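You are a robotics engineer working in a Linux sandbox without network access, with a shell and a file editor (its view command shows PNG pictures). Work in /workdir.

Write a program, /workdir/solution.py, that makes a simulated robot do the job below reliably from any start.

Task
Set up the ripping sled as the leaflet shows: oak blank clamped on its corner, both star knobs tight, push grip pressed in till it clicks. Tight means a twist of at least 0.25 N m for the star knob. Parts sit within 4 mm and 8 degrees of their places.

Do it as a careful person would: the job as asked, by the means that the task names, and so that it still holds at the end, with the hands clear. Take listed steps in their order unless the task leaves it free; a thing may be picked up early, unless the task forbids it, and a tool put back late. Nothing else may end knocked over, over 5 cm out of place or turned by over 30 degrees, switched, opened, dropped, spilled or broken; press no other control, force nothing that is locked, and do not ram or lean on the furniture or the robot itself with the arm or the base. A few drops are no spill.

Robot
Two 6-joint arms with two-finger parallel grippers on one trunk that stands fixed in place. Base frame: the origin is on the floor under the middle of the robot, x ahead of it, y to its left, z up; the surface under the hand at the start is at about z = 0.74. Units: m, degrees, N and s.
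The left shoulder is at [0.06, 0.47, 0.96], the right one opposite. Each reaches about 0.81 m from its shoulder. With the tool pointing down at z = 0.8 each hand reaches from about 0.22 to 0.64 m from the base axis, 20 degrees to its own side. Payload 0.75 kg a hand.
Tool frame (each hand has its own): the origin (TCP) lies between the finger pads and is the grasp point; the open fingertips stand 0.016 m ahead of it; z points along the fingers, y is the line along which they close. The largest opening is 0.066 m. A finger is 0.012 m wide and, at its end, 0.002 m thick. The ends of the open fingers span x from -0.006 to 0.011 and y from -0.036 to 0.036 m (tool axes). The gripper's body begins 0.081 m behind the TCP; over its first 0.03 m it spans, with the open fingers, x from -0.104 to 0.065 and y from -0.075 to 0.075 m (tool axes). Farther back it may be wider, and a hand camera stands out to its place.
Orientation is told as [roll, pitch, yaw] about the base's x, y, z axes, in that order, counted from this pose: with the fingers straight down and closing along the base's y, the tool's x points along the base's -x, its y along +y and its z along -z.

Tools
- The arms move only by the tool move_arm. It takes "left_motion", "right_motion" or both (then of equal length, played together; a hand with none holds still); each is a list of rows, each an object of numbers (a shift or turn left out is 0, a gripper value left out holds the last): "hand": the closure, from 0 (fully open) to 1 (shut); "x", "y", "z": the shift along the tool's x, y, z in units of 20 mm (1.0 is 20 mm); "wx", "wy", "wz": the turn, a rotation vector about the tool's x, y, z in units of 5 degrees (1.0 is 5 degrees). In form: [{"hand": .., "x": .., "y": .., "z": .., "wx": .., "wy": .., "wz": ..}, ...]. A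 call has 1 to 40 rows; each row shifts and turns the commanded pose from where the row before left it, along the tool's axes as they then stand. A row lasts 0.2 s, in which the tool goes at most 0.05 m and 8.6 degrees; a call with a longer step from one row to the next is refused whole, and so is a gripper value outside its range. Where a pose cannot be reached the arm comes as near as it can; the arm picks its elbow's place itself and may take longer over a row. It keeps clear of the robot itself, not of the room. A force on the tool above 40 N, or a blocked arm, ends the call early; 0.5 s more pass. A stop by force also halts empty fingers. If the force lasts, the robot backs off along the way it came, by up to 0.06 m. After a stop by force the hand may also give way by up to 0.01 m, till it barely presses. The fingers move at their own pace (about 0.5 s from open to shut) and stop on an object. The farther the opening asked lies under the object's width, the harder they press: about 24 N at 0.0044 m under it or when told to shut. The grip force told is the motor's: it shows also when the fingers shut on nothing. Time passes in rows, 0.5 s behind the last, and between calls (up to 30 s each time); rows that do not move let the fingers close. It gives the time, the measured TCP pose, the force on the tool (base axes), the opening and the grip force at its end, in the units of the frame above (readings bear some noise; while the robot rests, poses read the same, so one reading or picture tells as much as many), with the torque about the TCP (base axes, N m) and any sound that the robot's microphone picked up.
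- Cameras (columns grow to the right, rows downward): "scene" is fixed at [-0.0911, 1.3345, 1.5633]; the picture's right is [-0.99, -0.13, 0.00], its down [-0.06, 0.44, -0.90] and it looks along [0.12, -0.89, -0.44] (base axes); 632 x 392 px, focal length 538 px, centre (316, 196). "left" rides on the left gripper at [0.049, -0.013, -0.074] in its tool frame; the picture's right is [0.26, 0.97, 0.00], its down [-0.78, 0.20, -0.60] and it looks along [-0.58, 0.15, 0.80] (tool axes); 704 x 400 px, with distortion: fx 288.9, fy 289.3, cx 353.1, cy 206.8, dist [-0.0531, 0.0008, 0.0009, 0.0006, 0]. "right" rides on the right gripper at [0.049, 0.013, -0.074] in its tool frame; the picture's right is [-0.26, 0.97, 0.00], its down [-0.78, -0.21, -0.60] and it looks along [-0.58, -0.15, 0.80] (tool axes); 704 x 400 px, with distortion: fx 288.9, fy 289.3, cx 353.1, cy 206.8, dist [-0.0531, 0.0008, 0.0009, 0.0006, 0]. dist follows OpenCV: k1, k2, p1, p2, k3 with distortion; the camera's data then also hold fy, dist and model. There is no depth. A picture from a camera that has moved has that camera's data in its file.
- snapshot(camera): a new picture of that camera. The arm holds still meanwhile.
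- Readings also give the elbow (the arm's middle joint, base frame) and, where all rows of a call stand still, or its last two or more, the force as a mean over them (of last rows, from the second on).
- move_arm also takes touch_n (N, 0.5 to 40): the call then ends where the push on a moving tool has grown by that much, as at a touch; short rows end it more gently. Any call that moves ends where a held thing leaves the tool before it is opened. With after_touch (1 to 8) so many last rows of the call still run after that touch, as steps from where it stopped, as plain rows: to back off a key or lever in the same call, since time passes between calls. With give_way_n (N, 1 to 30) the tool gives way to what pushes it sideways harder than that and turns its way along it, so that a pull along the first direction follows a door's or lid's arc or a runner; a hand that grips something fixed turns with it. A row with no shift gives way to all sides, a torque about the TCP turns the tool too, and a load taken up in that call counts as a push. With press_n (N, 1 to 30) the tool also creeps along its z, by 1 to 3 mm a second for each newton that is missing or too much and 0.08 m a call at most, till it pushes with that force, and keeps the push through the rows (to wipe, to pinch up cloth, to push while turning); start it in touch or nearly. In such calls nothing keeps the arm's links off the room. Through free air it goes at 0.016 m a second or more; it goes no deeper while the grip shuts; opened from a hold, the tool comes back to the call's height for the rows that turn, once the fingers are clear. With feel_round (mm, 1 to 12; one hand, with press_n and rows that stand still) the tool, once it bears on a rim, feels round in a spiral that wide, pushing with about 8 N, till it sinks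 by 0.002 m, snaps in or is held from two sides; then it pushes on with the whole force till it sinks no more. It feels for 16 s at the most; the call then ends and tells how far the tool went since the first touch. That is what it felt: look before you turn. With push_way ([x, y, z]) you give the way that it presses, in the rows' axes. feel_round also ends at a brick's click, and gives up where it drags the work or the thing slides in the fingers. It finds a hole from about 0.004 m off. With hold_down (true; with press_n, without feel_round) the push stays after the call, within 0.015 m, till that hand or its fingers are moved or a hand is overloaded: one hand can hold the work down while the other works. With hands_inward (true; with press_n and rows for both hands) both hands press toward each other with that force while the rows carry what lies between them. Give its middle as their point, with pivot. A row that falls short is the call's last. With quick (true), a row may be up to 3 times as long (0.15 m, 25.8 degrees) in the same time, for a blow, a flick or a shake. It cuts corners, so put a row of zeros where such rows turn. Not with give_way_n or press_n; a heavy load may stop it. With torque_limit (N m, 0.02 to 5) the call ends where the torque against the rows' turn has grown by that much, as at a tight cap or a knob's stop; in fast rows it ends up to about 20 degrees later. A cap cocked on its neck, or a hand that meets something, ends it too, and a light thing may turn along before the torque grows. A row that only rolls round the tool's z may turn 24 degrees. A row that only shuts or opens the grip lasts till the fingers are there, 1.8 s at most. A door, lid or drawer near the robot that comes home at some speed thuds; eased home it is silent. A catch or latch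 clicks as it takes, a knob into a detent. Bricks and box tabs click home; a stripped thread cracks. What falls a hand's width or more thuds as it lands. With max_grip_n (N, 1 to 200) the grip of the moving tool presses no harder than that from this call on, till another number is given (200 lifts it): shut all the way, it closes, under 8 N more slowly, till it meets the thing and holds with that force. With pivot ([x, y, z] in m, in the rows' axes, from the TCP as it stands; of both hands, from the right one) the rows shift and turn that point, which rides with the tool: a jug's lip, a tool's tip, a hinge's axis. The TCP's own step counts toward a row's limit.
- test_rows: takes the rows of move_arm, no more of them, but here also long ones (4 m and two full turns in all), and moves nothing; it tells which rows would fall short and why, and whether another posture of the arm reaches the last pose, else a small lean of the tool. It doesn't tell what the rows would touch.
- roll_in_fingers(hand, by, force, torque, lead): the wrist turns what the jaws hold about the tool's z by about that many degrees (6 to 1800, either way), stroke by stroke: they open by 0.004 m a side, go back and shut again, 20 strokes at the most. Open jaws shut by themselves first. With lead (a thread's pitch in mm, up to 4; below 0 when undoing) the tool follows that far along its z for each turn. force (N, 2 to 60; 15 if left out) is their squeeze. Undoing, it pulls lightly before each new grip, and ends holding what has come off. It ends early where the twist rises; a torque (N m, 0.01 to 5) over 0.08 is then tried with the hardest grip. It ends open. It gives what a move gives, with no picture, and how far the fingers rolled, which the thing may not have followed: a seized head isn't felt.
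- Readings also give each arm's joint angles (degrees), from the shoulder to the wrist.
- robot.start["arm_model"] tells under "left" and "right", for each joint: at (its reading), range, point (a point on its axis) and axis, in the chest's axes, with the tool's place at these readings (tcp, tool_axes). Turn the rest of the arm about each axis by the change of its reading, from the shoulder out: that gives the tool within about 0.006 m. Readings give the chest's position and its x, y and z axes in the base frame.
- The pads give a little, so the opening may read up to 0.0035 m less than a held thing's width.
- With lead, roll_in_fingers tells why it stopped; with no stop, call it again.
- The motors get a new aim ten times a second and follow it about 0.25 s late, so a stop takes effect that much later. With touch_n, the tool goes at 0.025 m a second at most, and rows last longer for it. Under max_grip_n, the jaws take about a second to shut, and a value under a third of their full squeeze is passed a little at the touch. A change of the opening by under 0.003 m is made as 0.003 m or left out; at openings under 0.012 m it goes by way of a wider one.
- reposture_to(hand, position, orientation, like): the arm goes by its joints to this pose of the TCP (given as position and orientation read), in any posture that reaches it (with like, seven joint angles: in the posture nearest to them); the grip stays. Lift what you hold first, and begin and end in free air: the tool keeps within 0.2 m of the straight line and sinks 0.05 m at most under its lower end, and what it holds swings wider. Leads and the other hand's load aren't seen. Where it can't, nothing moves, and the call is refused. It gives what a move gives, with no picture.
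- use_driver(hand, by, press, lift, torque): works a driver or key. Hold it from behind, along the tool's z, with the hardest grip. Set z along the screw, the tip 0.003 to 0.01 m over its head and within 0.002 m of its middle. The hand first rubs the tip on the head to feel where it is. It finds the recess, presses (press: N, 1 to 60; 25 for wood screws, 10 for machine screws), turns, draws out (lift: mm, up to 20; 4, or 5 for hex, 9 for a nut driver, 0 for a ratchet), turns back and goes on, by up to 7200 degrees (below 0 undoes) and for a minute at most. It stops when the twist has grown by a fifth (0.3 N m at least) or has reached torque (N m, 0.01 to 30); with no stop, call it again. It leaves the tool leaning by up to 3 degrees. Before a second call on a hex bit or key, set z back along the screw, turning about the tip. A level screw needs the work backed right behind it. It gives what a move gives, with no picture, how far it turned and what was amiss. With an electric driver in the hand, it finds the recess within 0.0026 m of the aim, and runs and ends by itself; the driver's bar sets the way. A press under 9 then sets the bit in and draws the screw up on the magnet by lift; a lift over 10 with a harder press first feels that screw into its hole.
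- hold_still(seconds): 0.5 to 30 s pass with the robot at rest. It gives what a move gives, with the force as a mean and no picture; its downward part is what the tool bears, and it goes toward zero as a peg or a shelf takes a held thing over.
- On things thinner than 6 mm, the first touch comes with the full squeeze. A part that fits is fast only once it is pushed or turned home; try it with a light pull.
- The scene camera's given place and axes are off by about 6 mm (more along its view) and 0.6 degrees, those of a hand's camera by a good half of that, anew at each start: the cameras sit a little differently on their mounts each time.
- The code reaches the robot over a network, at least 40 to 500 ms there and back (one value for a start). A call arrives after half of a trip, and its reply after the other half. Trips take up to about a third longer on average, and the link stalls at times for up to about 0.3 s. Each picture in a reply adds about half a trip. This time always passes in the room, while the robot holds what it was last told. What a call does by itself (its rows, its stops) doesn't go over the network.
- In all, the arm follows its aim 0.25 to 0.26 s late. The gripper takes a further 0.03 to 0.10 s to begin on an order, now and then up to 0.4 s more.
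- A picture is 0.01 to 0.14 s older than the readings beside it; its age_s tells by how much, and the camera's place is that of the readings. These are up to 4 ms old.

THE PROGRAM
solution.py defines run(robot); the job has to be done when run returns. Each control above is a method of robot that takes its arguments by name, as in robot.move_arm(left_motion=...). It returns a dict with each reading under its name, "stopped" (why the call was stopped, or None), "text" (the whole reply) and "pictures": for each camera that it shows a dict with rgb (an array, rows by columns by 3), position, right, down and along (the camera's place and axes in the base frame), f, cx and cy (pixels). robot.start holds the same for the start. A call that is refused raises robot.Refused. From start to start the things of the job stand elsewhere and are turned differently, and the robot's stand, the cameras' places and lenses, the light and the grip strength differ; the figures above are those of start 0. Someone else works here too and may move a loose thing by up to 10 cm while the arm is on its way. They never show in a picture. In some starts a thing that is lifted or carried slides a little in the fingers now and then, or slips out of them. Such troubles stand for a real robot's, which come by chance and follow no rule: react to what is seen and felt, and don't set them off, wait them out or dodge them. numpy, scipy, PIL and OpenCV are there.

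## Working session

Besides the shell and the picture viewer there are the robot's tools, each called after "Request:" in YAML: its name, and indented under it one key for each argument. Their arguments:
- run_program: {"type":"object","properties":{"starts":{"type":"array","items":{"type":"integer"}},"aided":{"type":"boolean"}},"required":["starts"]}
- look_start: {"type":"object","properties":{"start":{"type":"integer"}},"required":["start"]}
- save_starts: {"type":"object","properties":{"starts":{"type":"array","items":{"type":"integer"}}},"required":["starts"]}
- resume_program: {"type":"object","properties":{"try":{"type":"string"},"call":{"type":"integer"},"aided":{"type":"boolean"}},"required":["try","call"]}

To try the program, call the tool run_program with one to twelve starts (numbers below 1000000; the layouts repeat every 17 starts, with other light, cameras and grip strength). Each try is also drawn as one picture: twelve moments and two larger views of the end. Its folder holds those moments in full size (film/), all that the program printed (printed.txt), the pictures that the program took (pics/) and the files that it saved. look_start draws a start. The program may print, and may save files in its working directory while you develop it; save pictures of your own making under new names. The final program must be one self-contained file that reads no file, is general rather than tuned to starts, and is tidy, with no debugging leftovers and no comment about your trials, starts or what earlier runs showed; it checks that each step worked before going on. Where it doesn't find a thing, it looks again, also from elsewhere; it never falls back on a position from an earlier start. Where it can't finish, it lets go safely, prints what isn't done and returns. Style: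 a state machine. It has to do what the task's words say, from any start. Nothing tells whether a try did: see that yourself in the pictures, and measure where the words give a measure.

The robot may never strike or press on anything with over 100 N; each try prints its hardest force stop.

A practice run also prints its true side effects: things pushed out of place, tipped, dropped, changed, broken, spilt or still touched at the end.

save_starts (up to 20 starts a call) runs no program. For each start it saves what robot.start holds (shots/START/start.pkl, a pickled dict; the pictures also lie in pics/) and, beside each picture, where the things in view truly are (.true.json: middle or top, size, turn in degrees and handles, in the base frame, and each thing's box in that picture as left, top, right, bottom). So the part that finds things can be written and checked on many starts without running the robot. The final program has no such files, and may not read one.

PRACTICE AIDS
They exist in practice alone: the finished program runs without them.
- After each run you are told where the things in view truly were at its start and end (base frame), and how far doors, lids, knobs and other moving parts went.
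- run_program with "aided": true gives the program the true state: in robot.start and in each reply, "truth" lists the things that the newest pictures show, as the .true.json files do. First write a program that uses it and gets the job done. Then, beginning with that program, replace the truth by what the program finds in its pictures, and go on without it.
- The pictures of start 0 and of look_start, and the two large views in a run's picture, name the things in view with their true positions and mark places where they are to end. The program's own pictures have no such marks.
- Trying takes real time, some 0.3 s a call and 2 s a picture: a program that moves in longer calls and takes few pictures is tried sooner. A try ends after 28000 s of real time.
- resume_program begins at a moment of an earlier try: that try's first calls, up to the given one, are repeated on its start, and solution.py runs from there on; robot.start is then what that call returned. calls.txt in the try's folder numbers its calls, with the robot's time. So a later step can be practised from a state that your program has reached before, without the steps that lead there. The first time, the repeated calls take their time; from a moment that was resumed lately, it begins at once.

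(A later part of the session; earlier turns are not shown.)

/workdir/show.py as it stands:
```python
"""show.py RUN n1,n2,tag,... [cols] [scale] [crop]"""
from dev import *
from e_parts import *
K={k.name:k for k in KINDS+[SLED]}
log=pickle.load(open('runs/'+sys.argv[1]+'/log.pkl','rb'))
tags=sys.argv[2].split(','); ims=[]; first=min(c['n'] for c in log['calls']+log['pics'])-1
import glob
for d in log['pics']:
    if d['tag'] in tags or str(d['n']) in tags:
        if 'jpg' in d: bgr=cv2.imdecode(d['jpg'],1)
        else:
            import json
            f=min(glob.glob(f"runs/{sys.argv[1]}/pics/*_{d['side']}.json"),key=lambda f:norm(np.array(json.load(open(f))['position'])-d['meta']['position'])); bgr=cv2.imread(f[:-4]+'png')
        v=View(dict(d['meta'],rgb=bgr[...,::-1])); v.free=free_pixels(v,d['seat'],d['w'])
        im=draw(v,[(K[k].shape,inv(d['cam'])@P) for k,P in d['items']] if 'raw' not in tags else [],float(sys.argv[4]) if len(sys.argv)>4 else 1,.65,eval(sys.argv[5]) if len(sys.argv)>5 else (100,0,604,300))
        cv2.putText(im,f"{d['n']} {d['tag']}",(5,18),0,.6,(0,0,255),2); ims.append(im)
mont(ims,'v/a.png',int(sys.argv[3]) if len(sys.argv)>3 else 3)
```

```bash
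cd /workdir && cat > t48.py <<'EOF'
import glob,re,collections
rows=[]
for f in sorted(glob.glob('runs/*/log.txt')):
    run=f.split('/')[1]; n=int(run[:3])
    if n<20: continue
    kind=None; cur=None; state=''; settled=''
    for l in open(f):
        m=re.match(r'\[(\d+)\] PLAN (\D+?) \[(.*?)\] (\w+) tilt (\d+) (.) (\d+) pad \[(.*?)\]',l)
        if m: kind=m.group(2); plan=(m.group(4),int(m.group(5)),float(m.group(8).split()[2]),float(m.group(3).split()[2]))
        m=re.match(r'\[\d+\] ([A-Z_]+) t ',l)
        if m: state=m.group(1)
        if 'settled' in l: settled=l.split('settled')[1].strip()
        m=re.match(r'\[(\d+)\]\s+grip ([\d.]+) of .*moved \[(.*?)\]',l)
        if m and state=='FETCH' and kind=='washer':
            cur=[run,int(m.group(1)),*plan,float(m.group(2)),[float(x) for x in m.group(3).split()][:3],settled[:22],'','']; rows.append(cur)
        if cur and ('behold' in l or 'SLID' in l) and not cur[-2]: cur[-2]=re.sub(r'\s+',' ',l.split('washer')[1].split(']')[0])[:34] if 'washer' in l else ''
        if cur and 'left the tool' in l: cur[-1]+='SLIP '
        if state=='CHOOSE': cur=None
for r in sorted(rows,key=lambda r:r[6]): print(*r)
EOF
./py t48.py
```

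```text
022_start131 511 left 50 3.0 753.3 0.0 [28.2, 23.0, -36.1] [ 22.  -51.7  -1.8 -15  
025_start25 727 right 15 3.0 752.7 20.9 [0.2, 1.2, -0.7] [-0.4 -0.7 -0.5 -0.2    
026_start137 608 right 41 3.0 754.8 20.9 [0.2, -0.7, -0.3] [ 0.2  0.5 -0.4 -0.1    0.79 74 [-0.1 0.2 0.7 1.2 -0.4 1. 
029_start142 648 left 29 6.2 743.0 21.1 [-2.4, -5.7, -1.2] [-1.7 -0.7 -0.4  0.5 -  SLIP 
023_start0 1018 right 17 6.2 741.9 21.2 [1.3, -3.4, 0.4] [ 1.1  1.2 -0.5  0.1 -  0.90 77 [ 3. -0.1 0.1 0.1 1.1 0.  
025_start25 788 right 9 5.2 742.3 21.2 [1.1, -3.4, -0.0] [ 0.6 -0.7 -0.3  0.2    0.90 74 [ 1.2 0.5 -0.9 0.4 -5.2 0 
026_start137 575 right 17 3.0 754.2 21.2 [-0.3, -0.5, -0.3] [ 0.2  0.8 -0.1  0.1 -  0.83 75 [-5.6 -0.1 -1.2 0.5 -5.4  
029_start146 614 right 2 6.2 740.4 21.2 [0.4, 6.9, -1.0] [ 1.6  1.6 -1.3 -0.  -  SLIP 
020_start9 682 right 4 3.0 750.5 21.3 [1.1, -1.1, 1.0] [0.5 0.4 0.3] opening   0.71 77 [ 2.6 -0.1 1. -0.3 -1.9 0 
020_start9 709 right 20 3.0 751.0 21.3 [0.7, 0.7, -0.1] [ 0.5 -0.2 -0.3] openi  0.85 76 [ 1. 0.2 0.7 -0.4 0.1 -0. 
021_start112 536 right 16 3.0 754.0 21.3 [0.6, -1.4, 1.0] [ 0.3  0.4 -0.1 -0.1    0.89 73 [-0.6 0.2 -0.9 0.4 -1.5 0 
021_start112 568 right 12 5.0 752.1 21.3 [0.3, -0.1, -1.2] [ 0.5  0.  -1.2 -0.1    0.92 75 [ 0.9 0.2 -0. -0.2 0.9 -0 
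022_start131 526 right 42 3.0 753.3 21.3 [-0.0, 0.6, -1.7] [-0.5 -0.3 -0.8  0.1 -  0.88 74 [ 0. 0.3 -0.6 -0.1 0.4 -0 
022_start133 593 right 41 3.0 752.9 21.3 [0.5, 0.2, -0.0] [ 0.3 -0.4 -0.5  0.3 -  0.88 74 [0.3 0.3 1. 0.5 0.7 0.5 
022_start134 1540 right 29 3.0 754.3 21.3 [0.3, 0.9, -1.4] [-0.4 -0.1 -1.1 -0.1 -  SLIP 
022_start134 1569 right 1 5.0 742.5 21.3 [1.3, 0.5, 0.5] [ 0.1 -0.3 -1.2  0.1 -  0.69 74 [-0.3 0.3 0.5 0. -2.1 -0. 
022_start134 1589 left 0 5.0 742.1 21.3 [-0.4, 1.6, -0.2] [-0.7 -0.1 -0.4  0.  -  0.83 76 [-0.2 0.1 -0. -0.1 -0.1 0 
022_start134 1612 left 0 5.0 742.1 21.3 [0.1, -0.0, 0.0] [-0.  -0.1 -0.  -0.2 -  0.79 75 [-0.2 0. 0.4 0. -0.2 -0.  
022_start134 1633 left 0 5.0 742.1 21.3 [0.3, 0.3, 0.1] [-0.4 -0.7  0.2 -0.5 -  0.81 75 [ 0.1 0.1 0.3 0.1 -0.5 -0 
022_start134 1654 left 0 5.0 742.1 21.3 [0.4, -0.2, 0.1] [-0.7  0.4 -0.3 -0.1    0.81 74 [-0.1 0. 0.3 0.1 0.1 0.  
022_start134 1674 left 0 5.0 742.1 21.3 [-0.5, 0.1, 0.5] [-0.6 -0.3 -0.  -0.2 -  0.82 77 [ 0.3 -0. 0.5 -0. -0.3 -0 
022_start134 1700 left 0 5.0 742.1 21.3 [0.3, -1.5, 0.4] [-0.3  0.6 -0.3 -0.2    0.79 75 [ 0.3 0.1 0.3 0. -0.8 -0. 
022_start134 1719 left 0 5.0 742.1 21.3 [0.8, 0.5, -0.1] [ 0.9  0.2 -0.   0.1 -  0.81 74 [ 0.1 0.1 -0. 0.2 -0.6 -0 
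022_start134 1742 left 0 5.0 742.1 21.3 [-0.4, 0.1, 0.6] [-0.6 -0.1  0.5 -0.2    0.83 76 [ 0.2 -0. 0.6 -0.2 -0. -0 
022_start134 1770 left 0 5.0 742.1 21.3 [2.9, -1.0, 0.1] [ 1.4 -1.9 -0.1 -0.5 -  0.77 74 [ 0.5 0.1 0.1 0.2 -0.4 -0 
022_start134 1797 left 0 5.0 742.1 21.3 [1.5, 0.6, 0.4] [ 1.  -0.8  0.5 -0.     0.77 72 [ 0. 0. 0.2 0.3 0.3 -0.  
022_start134 1817 left 0 5.0 742.1 21.3 [-0.2, 1.3, 0.4] [-0.3  0.1  0.6  0.1    0.80 74 [-0.5 0. 0.1 -0.1 -0.1 0. 
022_start134 1840 left 0 5.0 742.1 21.3 [0.6, -0.0, 0.3] [ 0.4 -0.5  0.3 -0.1    0.78 73 [-0.2 0. 0.2 0.3 0. -0.  
022_start134 1869 left 0 5.0 742.1 21.3 [1.9, -0.5, 0.0] [ 1.4 -0.9  0.1 -0.1    0.77 73 [ 0.1 0.1 0.1 0.4 0.1 -0. 
022_start134 1890 left 0 5.0 742.1 21.3 [0.5, 0.8, 0.1] [-0.3 -0.9 -0.  -0.4 -  0.78 74 [-0.2 0.1 0.1 0.2 0.2 -0. 
022_start134 1915 left 0 5.0 742.1 21.3 [1.4, -2.8, 0.2] [ 0.8 -0.3  0.3 -0.3    0.76 73 [ 0.1 0.1 0. 0.7 -0.6 -0. 
022_start134 1942 left 0 5.0 742.1 21.3 [4.4, -3.6, -0.1] [ 2.7 -1.  -0.1 -0.8 -  0.74 74 [ 1. -0. 0.3 -0.1 -2.3 0. 
022_start134 1963 left 0 5.0 742.1 21.3 [-0.7, 0.5, 0.7] [-0.6  0.8  0.5  0.2    0.80 76 [-0.4 0. 0.3 -0.2 0.5 0.  
022_start134 1982 left 0 5.0 742.1 21.3 [-0.5, -0.5, 0.7] [-0.3 -0.3  0.5 -0.2    0.82 76 [-0.1 0. 0.4 -0.1 -0. 0.  
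022_start134 2003 left 0 5.0 742.1 21.3 [0.1, -0.2, 0.4] [-0.3  0.2  0.2 -0.3 -  0.81 74 [-0.2 0. 0.3 -0. 0.1 -0.  
022_start134 2023 left 0 5.0 742.1 21.3 [-0.4, 0.2, 0.2] [-0.2  0.1  0.  -0.2 -  0.83 76 [-0.2 0. 0.2 -0. -0.4 0.  
022_start134 2045 left 0 5.0 742.1 21.3 [0.5, 0.8, 0.5] [-0.1 -1.  -0.4 -0.3 -  0.80 74 [ 0.1 0. 0.4 0.2 -0.4 -0. 
022_start134 2066 left 0 5.0 742.1 21.3 [-0.5, 0.2, 0.3] [-0.7  0.6  0.3 -0.     0.83 76 [-0.2 0. 0.1 0.1 -0.2 0.  
022_start134 2091 left 0 5.0 742.1 21.3 [-0.4, -0.2, 0.4] [ 0.1 -0.3  0.2 -0.2 -  0.78 76 [-0.3 0. 0.3 0.1 -0. 0.  
022_start134 2112 left 0 5.0 742.1 21.3 [0.3, 0.6, 0.4] [ 0.7 -0.6  0.3 -0.4 -  0.80 76 [ 0.5 0. 0.4 -0.1 0. -0.  
022_start134 2132 left 0 5.0 742.1 21.3 [0.0, 0.7, 0.2] [-0.3 -0.7 -0.1 -0.3 -  0.85 77 [ 0.7 0. 0.5 0.1 -0.5 0.  
022_start134 2154 left 0 5.0 742.1 21.3 [0.6, -0.1, 0.6] [-0.2 -0.2  0.3 -0.1    0.82 74 [ 0.2 0.1 0.2 0.3 0.2 -0. 
022_start134 2174 left 0 5.0 742.1 21.3 [-0.6, 0.7, 0.1] [ 0.  -0.2  0.2 -0.3 -  0.81 77 [ 0.1 -0. 0.3 0.2 -0.7 -0 
022_start134 2198 left 0 5.0 742.1 21.3 [0.1, 0.8, 0.4] [ 0.2 -0.   0.4  0.     0.77 74 [-0.3 0. 0.3 0.1 0.2 -0.  
022_start134 2217 left 0 5.0 742.1 21.3 [-0.1, -0.1, 0.1] [ 0.1  0.2  0.1 -0.2 -  0.81 76 [-0.1 -0. 0.3 0.1 -0. 0.  
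022_start134 2239 left 0 5.0 742.1 21.3 [0.7, -1.1, 0.6] [-0.  -0.7  0.5 -0.4    0.72 73 [-0.3 0.1 -0.1 0.4 -0.3 - 
022_start134 2263 left 0 5.0 742.1 21.3 [0.9, 0.1, 0.3] [ 0.4 -0.6  0.5 -0.1 -  0.79 74 [ 0.2 0.1 0.2 0.3 -0.1 -0 
022_start134 2284 left 0 5.0 742.1 21.3 [-0.5, 2.0, 0.6] [ 0.2  0.4  0.6 -0.  -  0.84 77 [ 0.5 0.1 0.4 0.4 -0.5 0. 
022_start134 2310 left 0 5.0 742.1 21.3 [1.3, -0.4, -0.0] [ 0.7 -0.8 -0.1 -0.3 -  0.76 74 [ 0.1 0.1 0. 0.3 -0.6 -0. 
025_start26 862 right 12 6.2 761.7 21.3 [-0.1, -0.3, 0.7] [-0.2  0.  -0.2 -0.  -  0.94 77 [ 1.7 -0.1 -0.5 0.1 -0.3  
025_start27 658 right 11 3.0 754.6 21.3 [-1.3, 1.1, -0.5] [-0.9 -0.1 -0.2 -0.1 -  
025_start27 696 right 13 3.0 752.4 21.3 [-0.9, -1.7, -0.9] [ 0.6 -1.  -0.1  0.4    0.68 69 [-0.4 0.4 -0.2 -0.2 2.3 0 
025_start27 725 right 41 7.2 742.5 21.3 [1.3, -0.2, -1.4] [-0.9  0.5 -1.   0.2 -  0.64 71 [-1.1 -0.2 -0.4 -0.5 -0.2 
026_start138 479 right 2 3.0 754.3 21.3 [0.3, 0.6, 0.7] [-0.5 -0.7  0.2  0.3    0.83 72 [ 0.2 0. 0.1 -1.2 2.3 0.  
026_start138 511 right 3 3.0 753.9 21.3 [0.7, 0.8, -0.3] [ 0.   0.4 -0.8  0.2 -  SLIP 
028_start138 638 right 1 5.2 764.0 21.3 [-0.8, 0.4, 0.9] [ 0.7  0.3 -0.1  0.2 -  0.77 76 [-0.5 0.1 -0.2 0.1 0.1 0. 
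029_start151 494 right 2 3.0 752.7 21.3 [-1.3, -0.8, 0.9] [ 0.4  0.4  0.5  0.1 -  0.76 75 [-0.2 0.3 -0. -0.4 -1.8 0 
029_start151 528 right 28 3.0 752.8 21.3 [-0.2, 0.9, -1.4] [-0.7 -0.4 -1.  -0.3 -  0.84 79 [ 2.3 0.4 -0.2 0. 2.4 0.1 
025_start25 756 right 16 3.0 752.7 21.4 [-0.7, 0.6, 1.1] [-0.4 -0.3  0.6 -0.  -  
025_start25 821 right 6 6.2 740.2 21.4 [-0.2, -0.3, 1.2] [-0.8 -0.6 -1.2 -0.     0.88 74 [-1.6 0.4 -0.1 0.4 1.1 -0 
025_start25 843 left 0 5.2 740.7 21.4 [0.0, -0.3, 1.1] [ 0.1 -0.1  0.9 -0.4 -  0.78 74 [ 0.2 -0. 0.2 -0.9 -1.4 - 
026_start139 623 right 5 3.0 753.7 21.4 [-0.7, 0.4, 1.0] [ 0.2 -0.1  0.7 -0.3    0.79 75 [-0. -0.1 -0. 0.1 -0.1 -0 
026_start139 652 right 29 3.0 753.7 21.4 [-0.2, 0.5, 0.0] [-0.1 -0.3 -0.2 -0.2    0.87 74 [-0.2 0.2 -0.6 0. 0.7 0.  
029_start147 505 right 3 3.0 752.2 21.4 [1.0, -0.2, 2.1] [0.1 0.3 1.  0.  0.2 0  0.73 73 [0.1 0.1 0.3 0.6 0.1 0.  
021_start105 569 right 5 3.0 751.1 21.5 [1.2, 0.0, 0.8] [ 0.4  0.3  0.5 -0.  -  0.88 74 [ 0.6 0. -0. 0.7 -0. 0.1 
022_start127 590 right 41 3.0 755.1 21.5 [-1.2, 0.3, 0.8] [-0.7  0.6  1.1  0.1    0.88 78 [ 2.1 0.3 1.9 -0.9 -3.5 - 
025_start19 687 right 2 3.0 753.1 21.5 [-0.0, 0.8, -0.7] [ 0.6 -0.6 -1.1 -0.1 -  
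029_start146 548 right 9 3.0 752.6 21.5 [-0.8, 0.2, 0.6] [-0.4  0.1  0.5 -0.1 -  0.78 75 [-1.3 0.5 -0.7 -0.3 0.4 - 
029_start146 580 right 14 5.2 750.9 21.5 [0.1, 5.3, 2.4] [-0.3  0.2 -0.5  0.1    SLIP 
022_start134 2465 left 0 5.0 742.1 21.6 [-0.5, 0.8, 0.2] [-0.7 -0.6  0.  -0.2    0.80 76 [-0.2 0. 0.1 0.1 -1.1 0.  SLIP 
023_start5 652 right 17 3.0 753.5 21.6 [0.2, -0.7, -0.8] [ 0.   0.4 -1.3 -0.1 -  0.91 75 [-0.7 -0.1 -0.9 0.5 -1.8  
025_start26 794 right 22 3.0 753.0 21.6 [0.7, -0.6, 0.5] [-0.4  0.4  0.3 -0.  -  0.91 75 [ 1.2 0. -0.8 0.3 -0. 0.1 
029_start143 535 right 5 3.0 753.4 21.6 [-0.1, -0.2, 1.0] [-0.5 -0.5  0.8 -0.4    0.74 73 [ 0.3 -0.1 0. -1.2 1.4 0. 
020_start2 428 right 2 3.0 753.9 21.9 [0.1, 0.1, -0.2] [ 0.2 -0.7 -0.7] openi  0.83 75 [ 0.1 0.1 0.3 -0.2 0.6 -0 
022_start135 569 right 10 3.0 752.2 21.9 [0.0, -0.4, 0.0] [0.5 0.5 0.2 0.1 0.1 0  0.84 75 [-0. -0.1 -0.3 0.6 -0.7 0 
025_start19 659 right 5 3.0 753.4 21.9 [-0.1, 0.1, 0.2] [-0.  -0.4 -0.5 -0.2    
022_start127 562 right 16 3.0 755.0 22.0 [0.0, -1.0, 1.4] [ 0.5  0.6  0.9 -0.1 -  0.89 75 [ 0. 0.3 -0.4 0.4 -0.6 0. 
023_start0 959 right 5 3.0 753.0 22.0 [0.8, 0.1, 1.2] [ 0.2  0.4  0.7 -0.3    0.87 74 [ 0.1 -0. 0.4 0.5 1.1 -0. 
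020_start2 454 right 5 3.0 752.4 22.1 [-0.6, 0.1, 0.3] [-0.8  0.2  0.1] openi  0.91 75 [ 0.1 -0. 0.1 -0.4 0.2 -0 
022_start132 685 right 2 3.0 754.0 22.1 [0.6, -0.5, 0.2] [ 0.4  0.4  0.2  0.1 -  0.81 76 [ 0.4 -0. 0.3 -0.7 0.6 0. 
022_start132 713 right 16 3.0 754.1 22.1 [0.5, -0.5, 0.1] [-0.   0.6  0.1  0.     0.83 78 [ 0.7 0.2 -0.2 0.5 0.6 0. 
022_start134 1510 right 4 3.0 754.2 22.1 [1.0, 0.1, 1.0] [-0.6  0.4  0.9 -0.4    0.73 75 [-0.1 0. 0. -0.5 0.8 0.  
022_start134 2418 left 0 5.0 742.1 22.1 [-0.3, -0.2, 0.4] [-0.3  0.1 -0.5 -0.2 -  0.84 77 [-0. 0. 0.3 -0.1 -0.2 0.  
022_start134 2444 left 0 5.0 742.1 22.1 [1.1, -0.5, 0.3] [ 0.8 -0.3  0.3 -0.1    0.78 76 [ 0.1 0.1 0.1 0.2 0.2 -0. 
026_start136 514 right 1 3.0 753.2 22.1 [-0.2, -0.3, 0.2] [ 0.  -0.3 -0.1 -0.6    0.75 75 [-0.1 0.3 0.6 1.3 1.3 0.  
026_start136 540 right 22 3.0 753.3 22.1 [0.0, 0.4, 0.3] [-0.9 -0.2  0.  -0.3 -  0.82 77 [0.1 0.1 0.5 0.2 1.5 0.1 
029_start142 569 right 35 3.0 752.4 22.1 [0.0, 0.1, 0.2] [ 0.5  0.6  0.1  0.  -  0.85 76 [ 0.3 0.1 -0.7 0.2 0.7 0. 
023_start5 621 right 1 3.0 753.2 22.2 [0.7, -0.1, -0.4] [-0.1  0.1 -0.7 -0.1    0.76 75 [ 0.1 -0.3 -0. 0.2 -2.4 0 
022_start133 560 right 11 3.0 753.4 22.3 [-1.0, -0.1, 0.6] [-0.7  0.1  0.2 -0.3 -  0.84 75 [-0.2 0.1 -0.1 -0.1 0.1 - 
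023_start0 982 right 22 3.0 753.7 22.3 [-0.8, 0.8, -0.2] [-0.3  0.1  0.5 -0.     
026_start140 508 right 11 3.0 752.6 22.3 [0.3, -0.1, -0.1] [ 0.8 -0.3  0.3 -0.2 -  0.87 76 [ 0. 0.2 -0.6 0.4 -1.1 0. 
029_start145 486 right 2 3.0 752.3 22.3 [-1.0, 0.1, -0.0] [-0.3 -0.5 -0.1  0.2 -  0.83 76 [-0.5 0.1 -0.2 -0.7 0.2 0 
021_start105 601 right 29 3.0 751.6 22.4 [-0.1, -0.3, 0.9] [ 0.2  0.1  0.7 -0.1 -  0.86 76 [ 0.4 0.1 -0.6 0.3 0.5 0. 
022_start131 470 right 10 3.0 753.6 22.4 [-0.2, -0.2, 1.2] [-0.8  0.1  0.3 -0.3    0.86 76 [-0.1 0.3 -0.4 0.2 -0.1 0 
022_start134 2377 left 0 5.0 742.1 22.4 [1.2, -0.8, 0.1] [ 0.8 -1.   0.1 -0.4 -  0.79 76 [ 0.1 0.1 0. 0.2 -0.4 -0. 
022_start134 2398 left 0 5.0 742.1 22.4 [-0.2, 1.0, -0.0] [-0.3  0.2 -0.  -0.1 -  0.82 78 [ 0.1 0.1 0.1 0.1 -1.2 0. 
025_start26 764 right 2 3.0 752.9 22.4 [-0.8, 0.2, 0.1] [-0.5  0.   0.1 -0.2    
021_start106 512 right 11 3.0 752.3 22.5 [0.3, -0.4, -0.1] [-0.8  0.4 -0.2  0.1    0.86 78 [ 0.8 0. -0.3 0.3 -0.4 0. 
028_start138 836 right 0 5.2 742.5 22.5 [0.8, -0.3, 1.0] [ 0.6 -0.5  1.  -0.     0.88 76 [-0.5 0. 0.1 -0.1 1.4 -0. 
022_start134 2350 left 0 5.0 742.0 22.6 [1.6, 8.4, -0.1] [ 0.1 -0.9 -0.5 -0.2 -  0.76 77 [ 0.9 0.1 0.2 -0.5 -0.4 - 
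023_start3 1087 right 5 3.0 753.5 22.6 [0.1, -0.5, -0.5] [ 0.2 -0.2 -0.1  0.3    0.84 78 [-0.2 0. 0. 0.5 0. 0.1 
023_start3 1116 right 26 3.0 754.1 22.6 [-0.4, -0.7, -0.8] [-0.4 -0.2 -0.5  0.5 -  
026_start140 535 right 40 3.0 752.4 22.6 [-1.8, 1.3, 0.1] [-0.3  0.5  0.8  0.2 -  0.80 77 [-0.5 0.2 -0.5 -0.3 1.1 - 
022_start135 601 right 41 3.0 751.7 22.7 [0.6, 0.7, -0.2] [ 0.2 -0.9 -1.  -0.5 -  0.80 77 [-0.2 -0.1 -0.4 -0.1 -0.  
029_start143 569 right 34 3.0 753.4 22.7 [-0.1, -1.7, 0.2] [ 0.1  0.8  0.4 -0.3 -  0.89 77 [-0. 0.2 -0.3 0.2 -1.2 0. 
023_start6 737 left 31 3.0 753.2 22.8 [-0.3, 1.1, -0.8] [ 0.4  0.7 -0.9  0.4 -  0.88 78 [ 0.7 0.1 -0.5 -0.1 0.6 - 
029_start142 612 left 30 3.0 752.9 22.8 [0.4, 0.6, -0.5] [ 0.1  0.3 -0.4  0.2    SLIP 
029_start146 648 left 0 5.2 740.9 22.8 [-0.7, 0.5, 1.0] [ 0.7  0.1  1.  -0.1 -  0.76 79 [ 0.6 -0.3 -0. -0.4 -1.9  
029_start147 534 right 6 3.0 752.2 22.8 [-0.7, 0.2, -0.5] [ 0.4 -0.4 -0.7 -0.7 -  0.84 78 [-0.8 0.1 -0.8 -0.2 -0.1  
023_start6 698 right 34 3.0 753.2 22.9 [0.3, -0.3, 0.1] [-0.7  0.1  0.1 -0.2 -  0.84 77 [ 0.5 0.1 -0.5 0.3 -0.1 0 
029_start145 516 right 21 3.0 752.5 22.9 [1.5, 0.6, 2.3] [-0.3 -0.4  0.6 -0.3    0.83 77 [ 1.6 0.1 -0.3 0.2 -0. 0. 
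021_start106 555 right 41 3.0 753.4 23.0 [-0.2, -0.0, -0.6] [-0.4  0.5 -0.5 -0.1 -  0.81 76 [ 0.1 -0. -0.3 0.2 1. 0.2 
025_start26 830 right 1 5.2 740.9 23.0 [1.2, 0.9, 1.1] [ 0.6 -0.3  0.4 -0.2    
025_start19 728 right 12 6.2 762.5 23.3 [0.1, -1.1, 0.1] [ 0.6  0.8  0.4 -0.     0.09 78 [-1.5 0.1 -0.2 0. 0.2 0.  
027_start138 540 right 0 5.2 829.5 23.4 [-3.2, 1.4, 3.1] [ 0.3  0.8  0.3 -0.  -  0.77 81 [-0.2 -0.1 0. 0.2 -0.1 -0 
028_start138 805 right 1 3.0 828.5 23.4 [0.8, 0.1, -0.2] [-0.9  0.1 -0.5  0.     0.74 73 [ 0.9 0.1 0.1 0.7 -0.9 -0 
029_start142 675 left 12 6.2 827.8 26.4 [3.3, -0.5, 5.5] [ 0.5  0.5  0.8 -0.1 -  0.91 78 [-1.6 -0. -1.2 -1.2 0.5 0 
```

View /workdir/v/a.png

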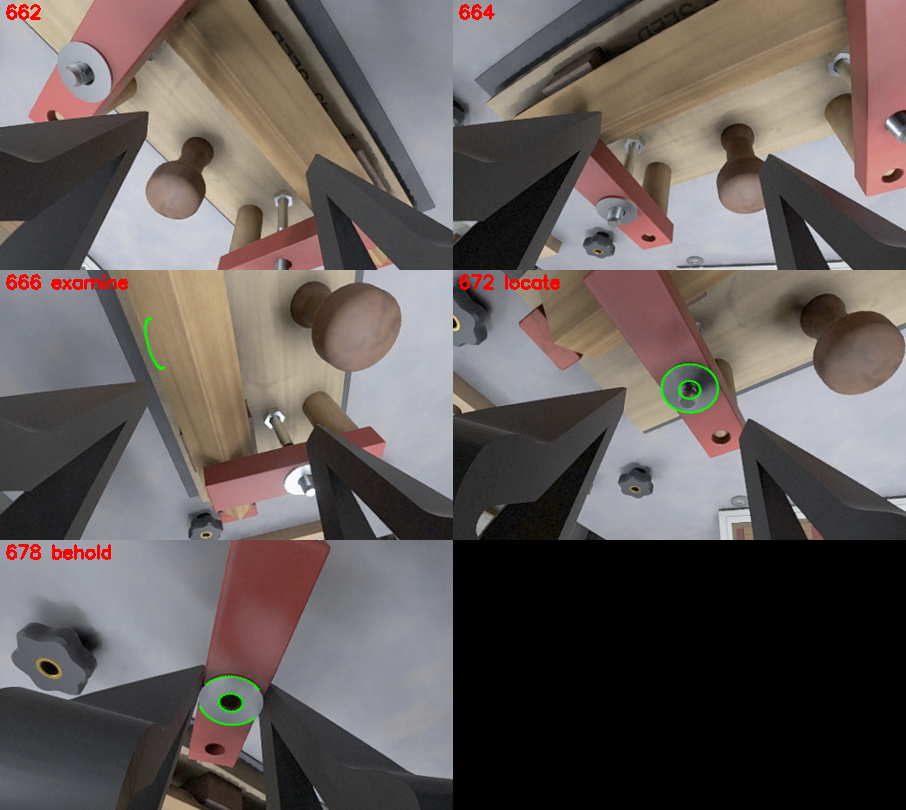

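```bash
cd /workdir && cat t38.py; ./py t38.py 029_start146 576 582; ./py t38.py 029_start146 603 616;  ./py t38.py 029_start142 637 650; ./py show.py 029_start146 574,577,601,604,641,644 2 1.3 "(200,40,520,260)"; cp v/a.png v/b.png; ./py show.py 029_start142 602,605,635,638 2 1.3 "(200,40,520,260)"
```

```text
from dev import *
from a_geom import *
log=pickle.load(open('runs/'+sys.argv[1]+'/log.pkl','rb'))
a,b=int(sys.argv[2]),int(sys.argv[3])
for c in log['calls']:
    if a<=c['n']<=b:
        r=c['reply']; s=c['side']
        print(c['n'],c['tag'],s,np.round(c['pose'][:3,3]*1000,1),'z',np.round(c['pose'][:3,2],2),'y',np.round(c['pose'][:3,1],2),'slack',np.round(np.degrees(c['aim']-c['q']+c['sag']),1),'F',r.get(s+'_wrist_force'),'w',r.get(s+'_width'),str(r.get('stopped'))[:40])
576 follow right [ 382.3 -243.1  783.4] z [-0.22 -0.03 -0.97] y [-0.94 -0.26  0.22] slack [-0.2  0.5 -0.2 -0.1 -0.4  0.4] F [-2.9, -2.0, 0.9] w 0.036 None
578 follow right [ 382.2 -244.2  766.5] z [-0.22 -0.03 -0.97] y [-0.94 -0.26  0.22] slack [-0.2  0.7  0.3  0.2 -0.2 -0.4] F [-0.2, -0.1, 0.4] w 0.036 None
579 bear right [ 380.1 -245.2  763.6] z [-0.23 -0.03 -0.97] y [-0.94 -0.26  0.23] slack [-0.   0.6  0.2 -0.2 -0.2  0.3] F [-0.5, -0.8, 0.7] w 0.036 None
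580 grip right [ 376.4 -245.6  764.8] z [-0.24 -0.04 -0.97] y [-0.93 -0.27  0.24] slack [-0.2  0.6  0.2 -0.2 -1.2  0.3] F [-4.1, -1.5, 9.0] w 0.0215 None
581 follow right [ 375.2 -247.2  809.7] z [-0.24 -0.05 -0.97] y [-0.93 -0.27  0.25] slack [-0.2 -0.7 -0.4  0.2 -0.1  0.2] F [-0.4, -0.3, -1.2] w 0.0215 None
582 move right [ 459.7 -138.6  873.3] z [ 0.12  0.12 -0.99] y [-0.99  0.06 -0.11] slack [ 0.   1.2  0.4  0.  -0.   0. ] F [1.8, 0.5, 0.5] w 0.0 stopped in row 6 (right hand): the held 
603 follow right [357.9 -82.9 773.9] z [-0.11 -0.01 -0.99] y [ 0.1  -0.99 -0.  ] slack [-0.3 -0.5 -0.4 -0.1 -0.1 -0.1] F [-0.7, -0.2, -1.7] w 0.0479 None
605 follow right [357.9 -85.3 757.2] z [-0.17 -0.   -0.99] y [ 0.1  -0.99 -0.02] slack [-0.4  0.8 -0.6  0.4 -0.2 -0.4] F [-4.2, -4.1, 4.0] w 0.0479 None
606 step right [358.  -85.2 757.2] z [-0.17 -0.   -0.99] y [ 0.1  -0.99 -0.02] slack [-0.4  0.9  0.   0.4 -1.  -0.4] F [-3.7, -3.7, 7.7] w 0.0482 None
607 step right [358.1 -85.2 757.2] z [-0.17 -0.   -0.99] y [ 0.1  -0.99 -0.02] slack [-0.4  0.9  0.3  0.3 -1.4 -0.5] F [-1.7, -2.3, 12.9] w 0.0483 None
608 step right [358.1 -85.2 757.2] z [-0.17 -0.   -0.99] y [ 0.1  -0.99 -0.02] slack [-0.5  0.9  0.5  0.4 -1.3 -0.6] F [-1.4, -2.0, 13.7] w 0.0483 None
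609 step right [358.2 -85.2 757.2] z [-0.17  0.   -0.99] y [ 0.1  -1.   -0.02] slack [-0.4  1.   0.4  0.2 -1.1 -0.6] F [-1.7, -1.3, 14.6] w 0.0483 None
610 step right [358.2 -85.2 757.3] z [-0.17  0.   -0.99] y [ 0.1  -1.   -0.02] slack [-0.3  1.1  0.6  0.  -1.3 -0.8] F [-2.7, -1.4, 15.3] w 0.0484 None
611 step right [358.1 -85.4 757.4] z [-0.17  0.01 -0.99] y [ 0.1  -0.99 -0.02] slack [-0.3  1.2  0.4 -0.1 -1.  -0.6] F [-3.7, -3.4, 15.1] w 0.0483 None
612 step right [358.1 -85.4 757.4] z [-0.17  0.01 -0.99] y [ 0.1  -0.99 -0.02] slack [-0.2  1.3  0.5 -0.2 -1.4 -0.5] F [-3.2, -3.1, 16.0] w 0.0482 None
613 bear right [358.  -85.7 757.3] z [-0.17  0.   -0.99] y [ 0.1  -0.99 -0.02] slack [-0.   1.   0.4 -0.1 -0.2 -0.1] F [-0.8, -0.4, 8.5] w 0.0477 None
614 grip right [361.  -90.6 756.9] z [-0.17 -0.   -0.99] y [ 0.09 -1.   -0.01] slack [ 0.5  0.9  0.4  0.2 -0.6 -0.2] F [0.6, -1.4, 10.6] w 0.0212 None
615 follow right [357.7 -91.6 798.9] z [-0.18 -0.02 -0.98] y [ 0.1 -1.  -0. ] slack [ 0.2 -1.  -0.4  0.1 -0.2  0.3] F [0.6, -0.3, -1.4] w 0.0211 None
616 move right [326.7   2.5 845.2] z [-0.08  0.07 -0.99] y [-0.24 -0.97 -0.05] slack [ 0.   1.1  0.4  0.  -0.1  0. ] F [-1.5, -1.9, 0.1] w 0.0 stopped in row 5 (right hand): the held 
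637 follow left [ 324.  -135.6  772. ] z [ 0.   -0.51 -0.86] y [-1.  0. -0.] slack [-0.3  0.7 -0.7  0.3  0.  -0.6] F [-3.1, 5.4, 1.3] w 0.048 None
639 follow left [ 326.7 -134.6  756. ] z [-0.01 -0.56 -0.83] y [-1.    0.    0.02] slack [-0.2  0.7  0.2  0.1 -0.1 -0.1] F [-0.3, -1.7, 1.5] w 0.048 None
640 step left [ 327.  -134.5  755.3] z [-0.01 -0.56 -0.83] y [-1.   -0.    0.01] slack [ 0.2  0.8  0.4  0.5 -0.2 -0.1] F [-0.4, 4.2, 4.0] w 0.0478 None
641 step left [ 327.  -134.6  755.4] z [-0.01 -0.56 -0.83] y [-1.   -0.    0.02] slack [ 0.4  0.7  0.5  0.5 -0.4 -0. ] F [-1.2, 3.7, 6.4] w 0.0478 None
642 step left [ 327.2 -134.6  755.2] z [-0.01 -0.56 -0.83] y [-1.   -0.    0.02] slack [ 0.5  0.8  0.3  0.7 -0.1 -0.2] F [-0.6, 3.5, 8.7] w 0.0475 None
643 step left [ 327.1 -134.7  755.3] z [-0.01 -0.57 -0.82] y [-1.   -0.01  0.02] slack [ 0.6  0.9  0.3  0.7  0.1 -0.5] F [-1.3, 5.5, 7.7] w 0.0475 None
644 step left [ 327.  -134.6  755.4] z [-0.02 -0.57 -0.82] y [-1.   -0.    0.02] slack [ 0.8  0.8  0.4  0.2 -0.  -0.3] F [-1.1, 6.4, 7.2] w 0.0478 None
645 step left [ 327.1 -134.5  755.5] z [-0.02 -0.57 -0.82] y [-1.   -0.    0.02] slack [ 0.8  0.9  0.3  0.  -0.  -0.3] F [0.0, 5.7, 8.4] w 0.0478 None
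646 step left [ 327.1 -134.4  755.3] z [-0.02 -0.57 -0.82] y [-1.    0.    0.02] slack [ 0.8  0.9  0.3  0.1 -0.1 -0.3] F [-1.3, 5.4, 6.9] w 0.0478 None
647 bear left [ 327.  -134.3  755.3] z [-0.01 -0.57 -0.82] y [-1.    0.    0.01] slack [-0.   1.1  0.6  0.   0.2 -0. ] F [-1.1, 1.2, 7.8] w 0.0478 None
648 grip left [ 331.  -132.6  754.6] z [-0.01 -0.57 -0.82] y [-1.   -0.    0.01] slack [0.3 1.  0.5 0.1 0.3 0.1] F [1.1, -0.1, 5.3] w 0.0211 None
649 follow left [ 329.3 -129.1  792.7] z [-0.01 -0.55 -0.83] y [-1.   -0.    0.01] slack [ 0.2 -0.9 -0.2  0.4  0.5 -0.1] F [2.9, -5.2, -2.2] w 0.0214 None
650 move left [472.8  97.  933.1] z [ 0.46 -0.22 -0.86] y [ 0.81 -0.29  0.51] slack [0.  1.3 0.4 0.  0.1 0. ] F [0.6, -0.5, -0.7] w 0.0 stopped in row 30 (left hand): the held 
```

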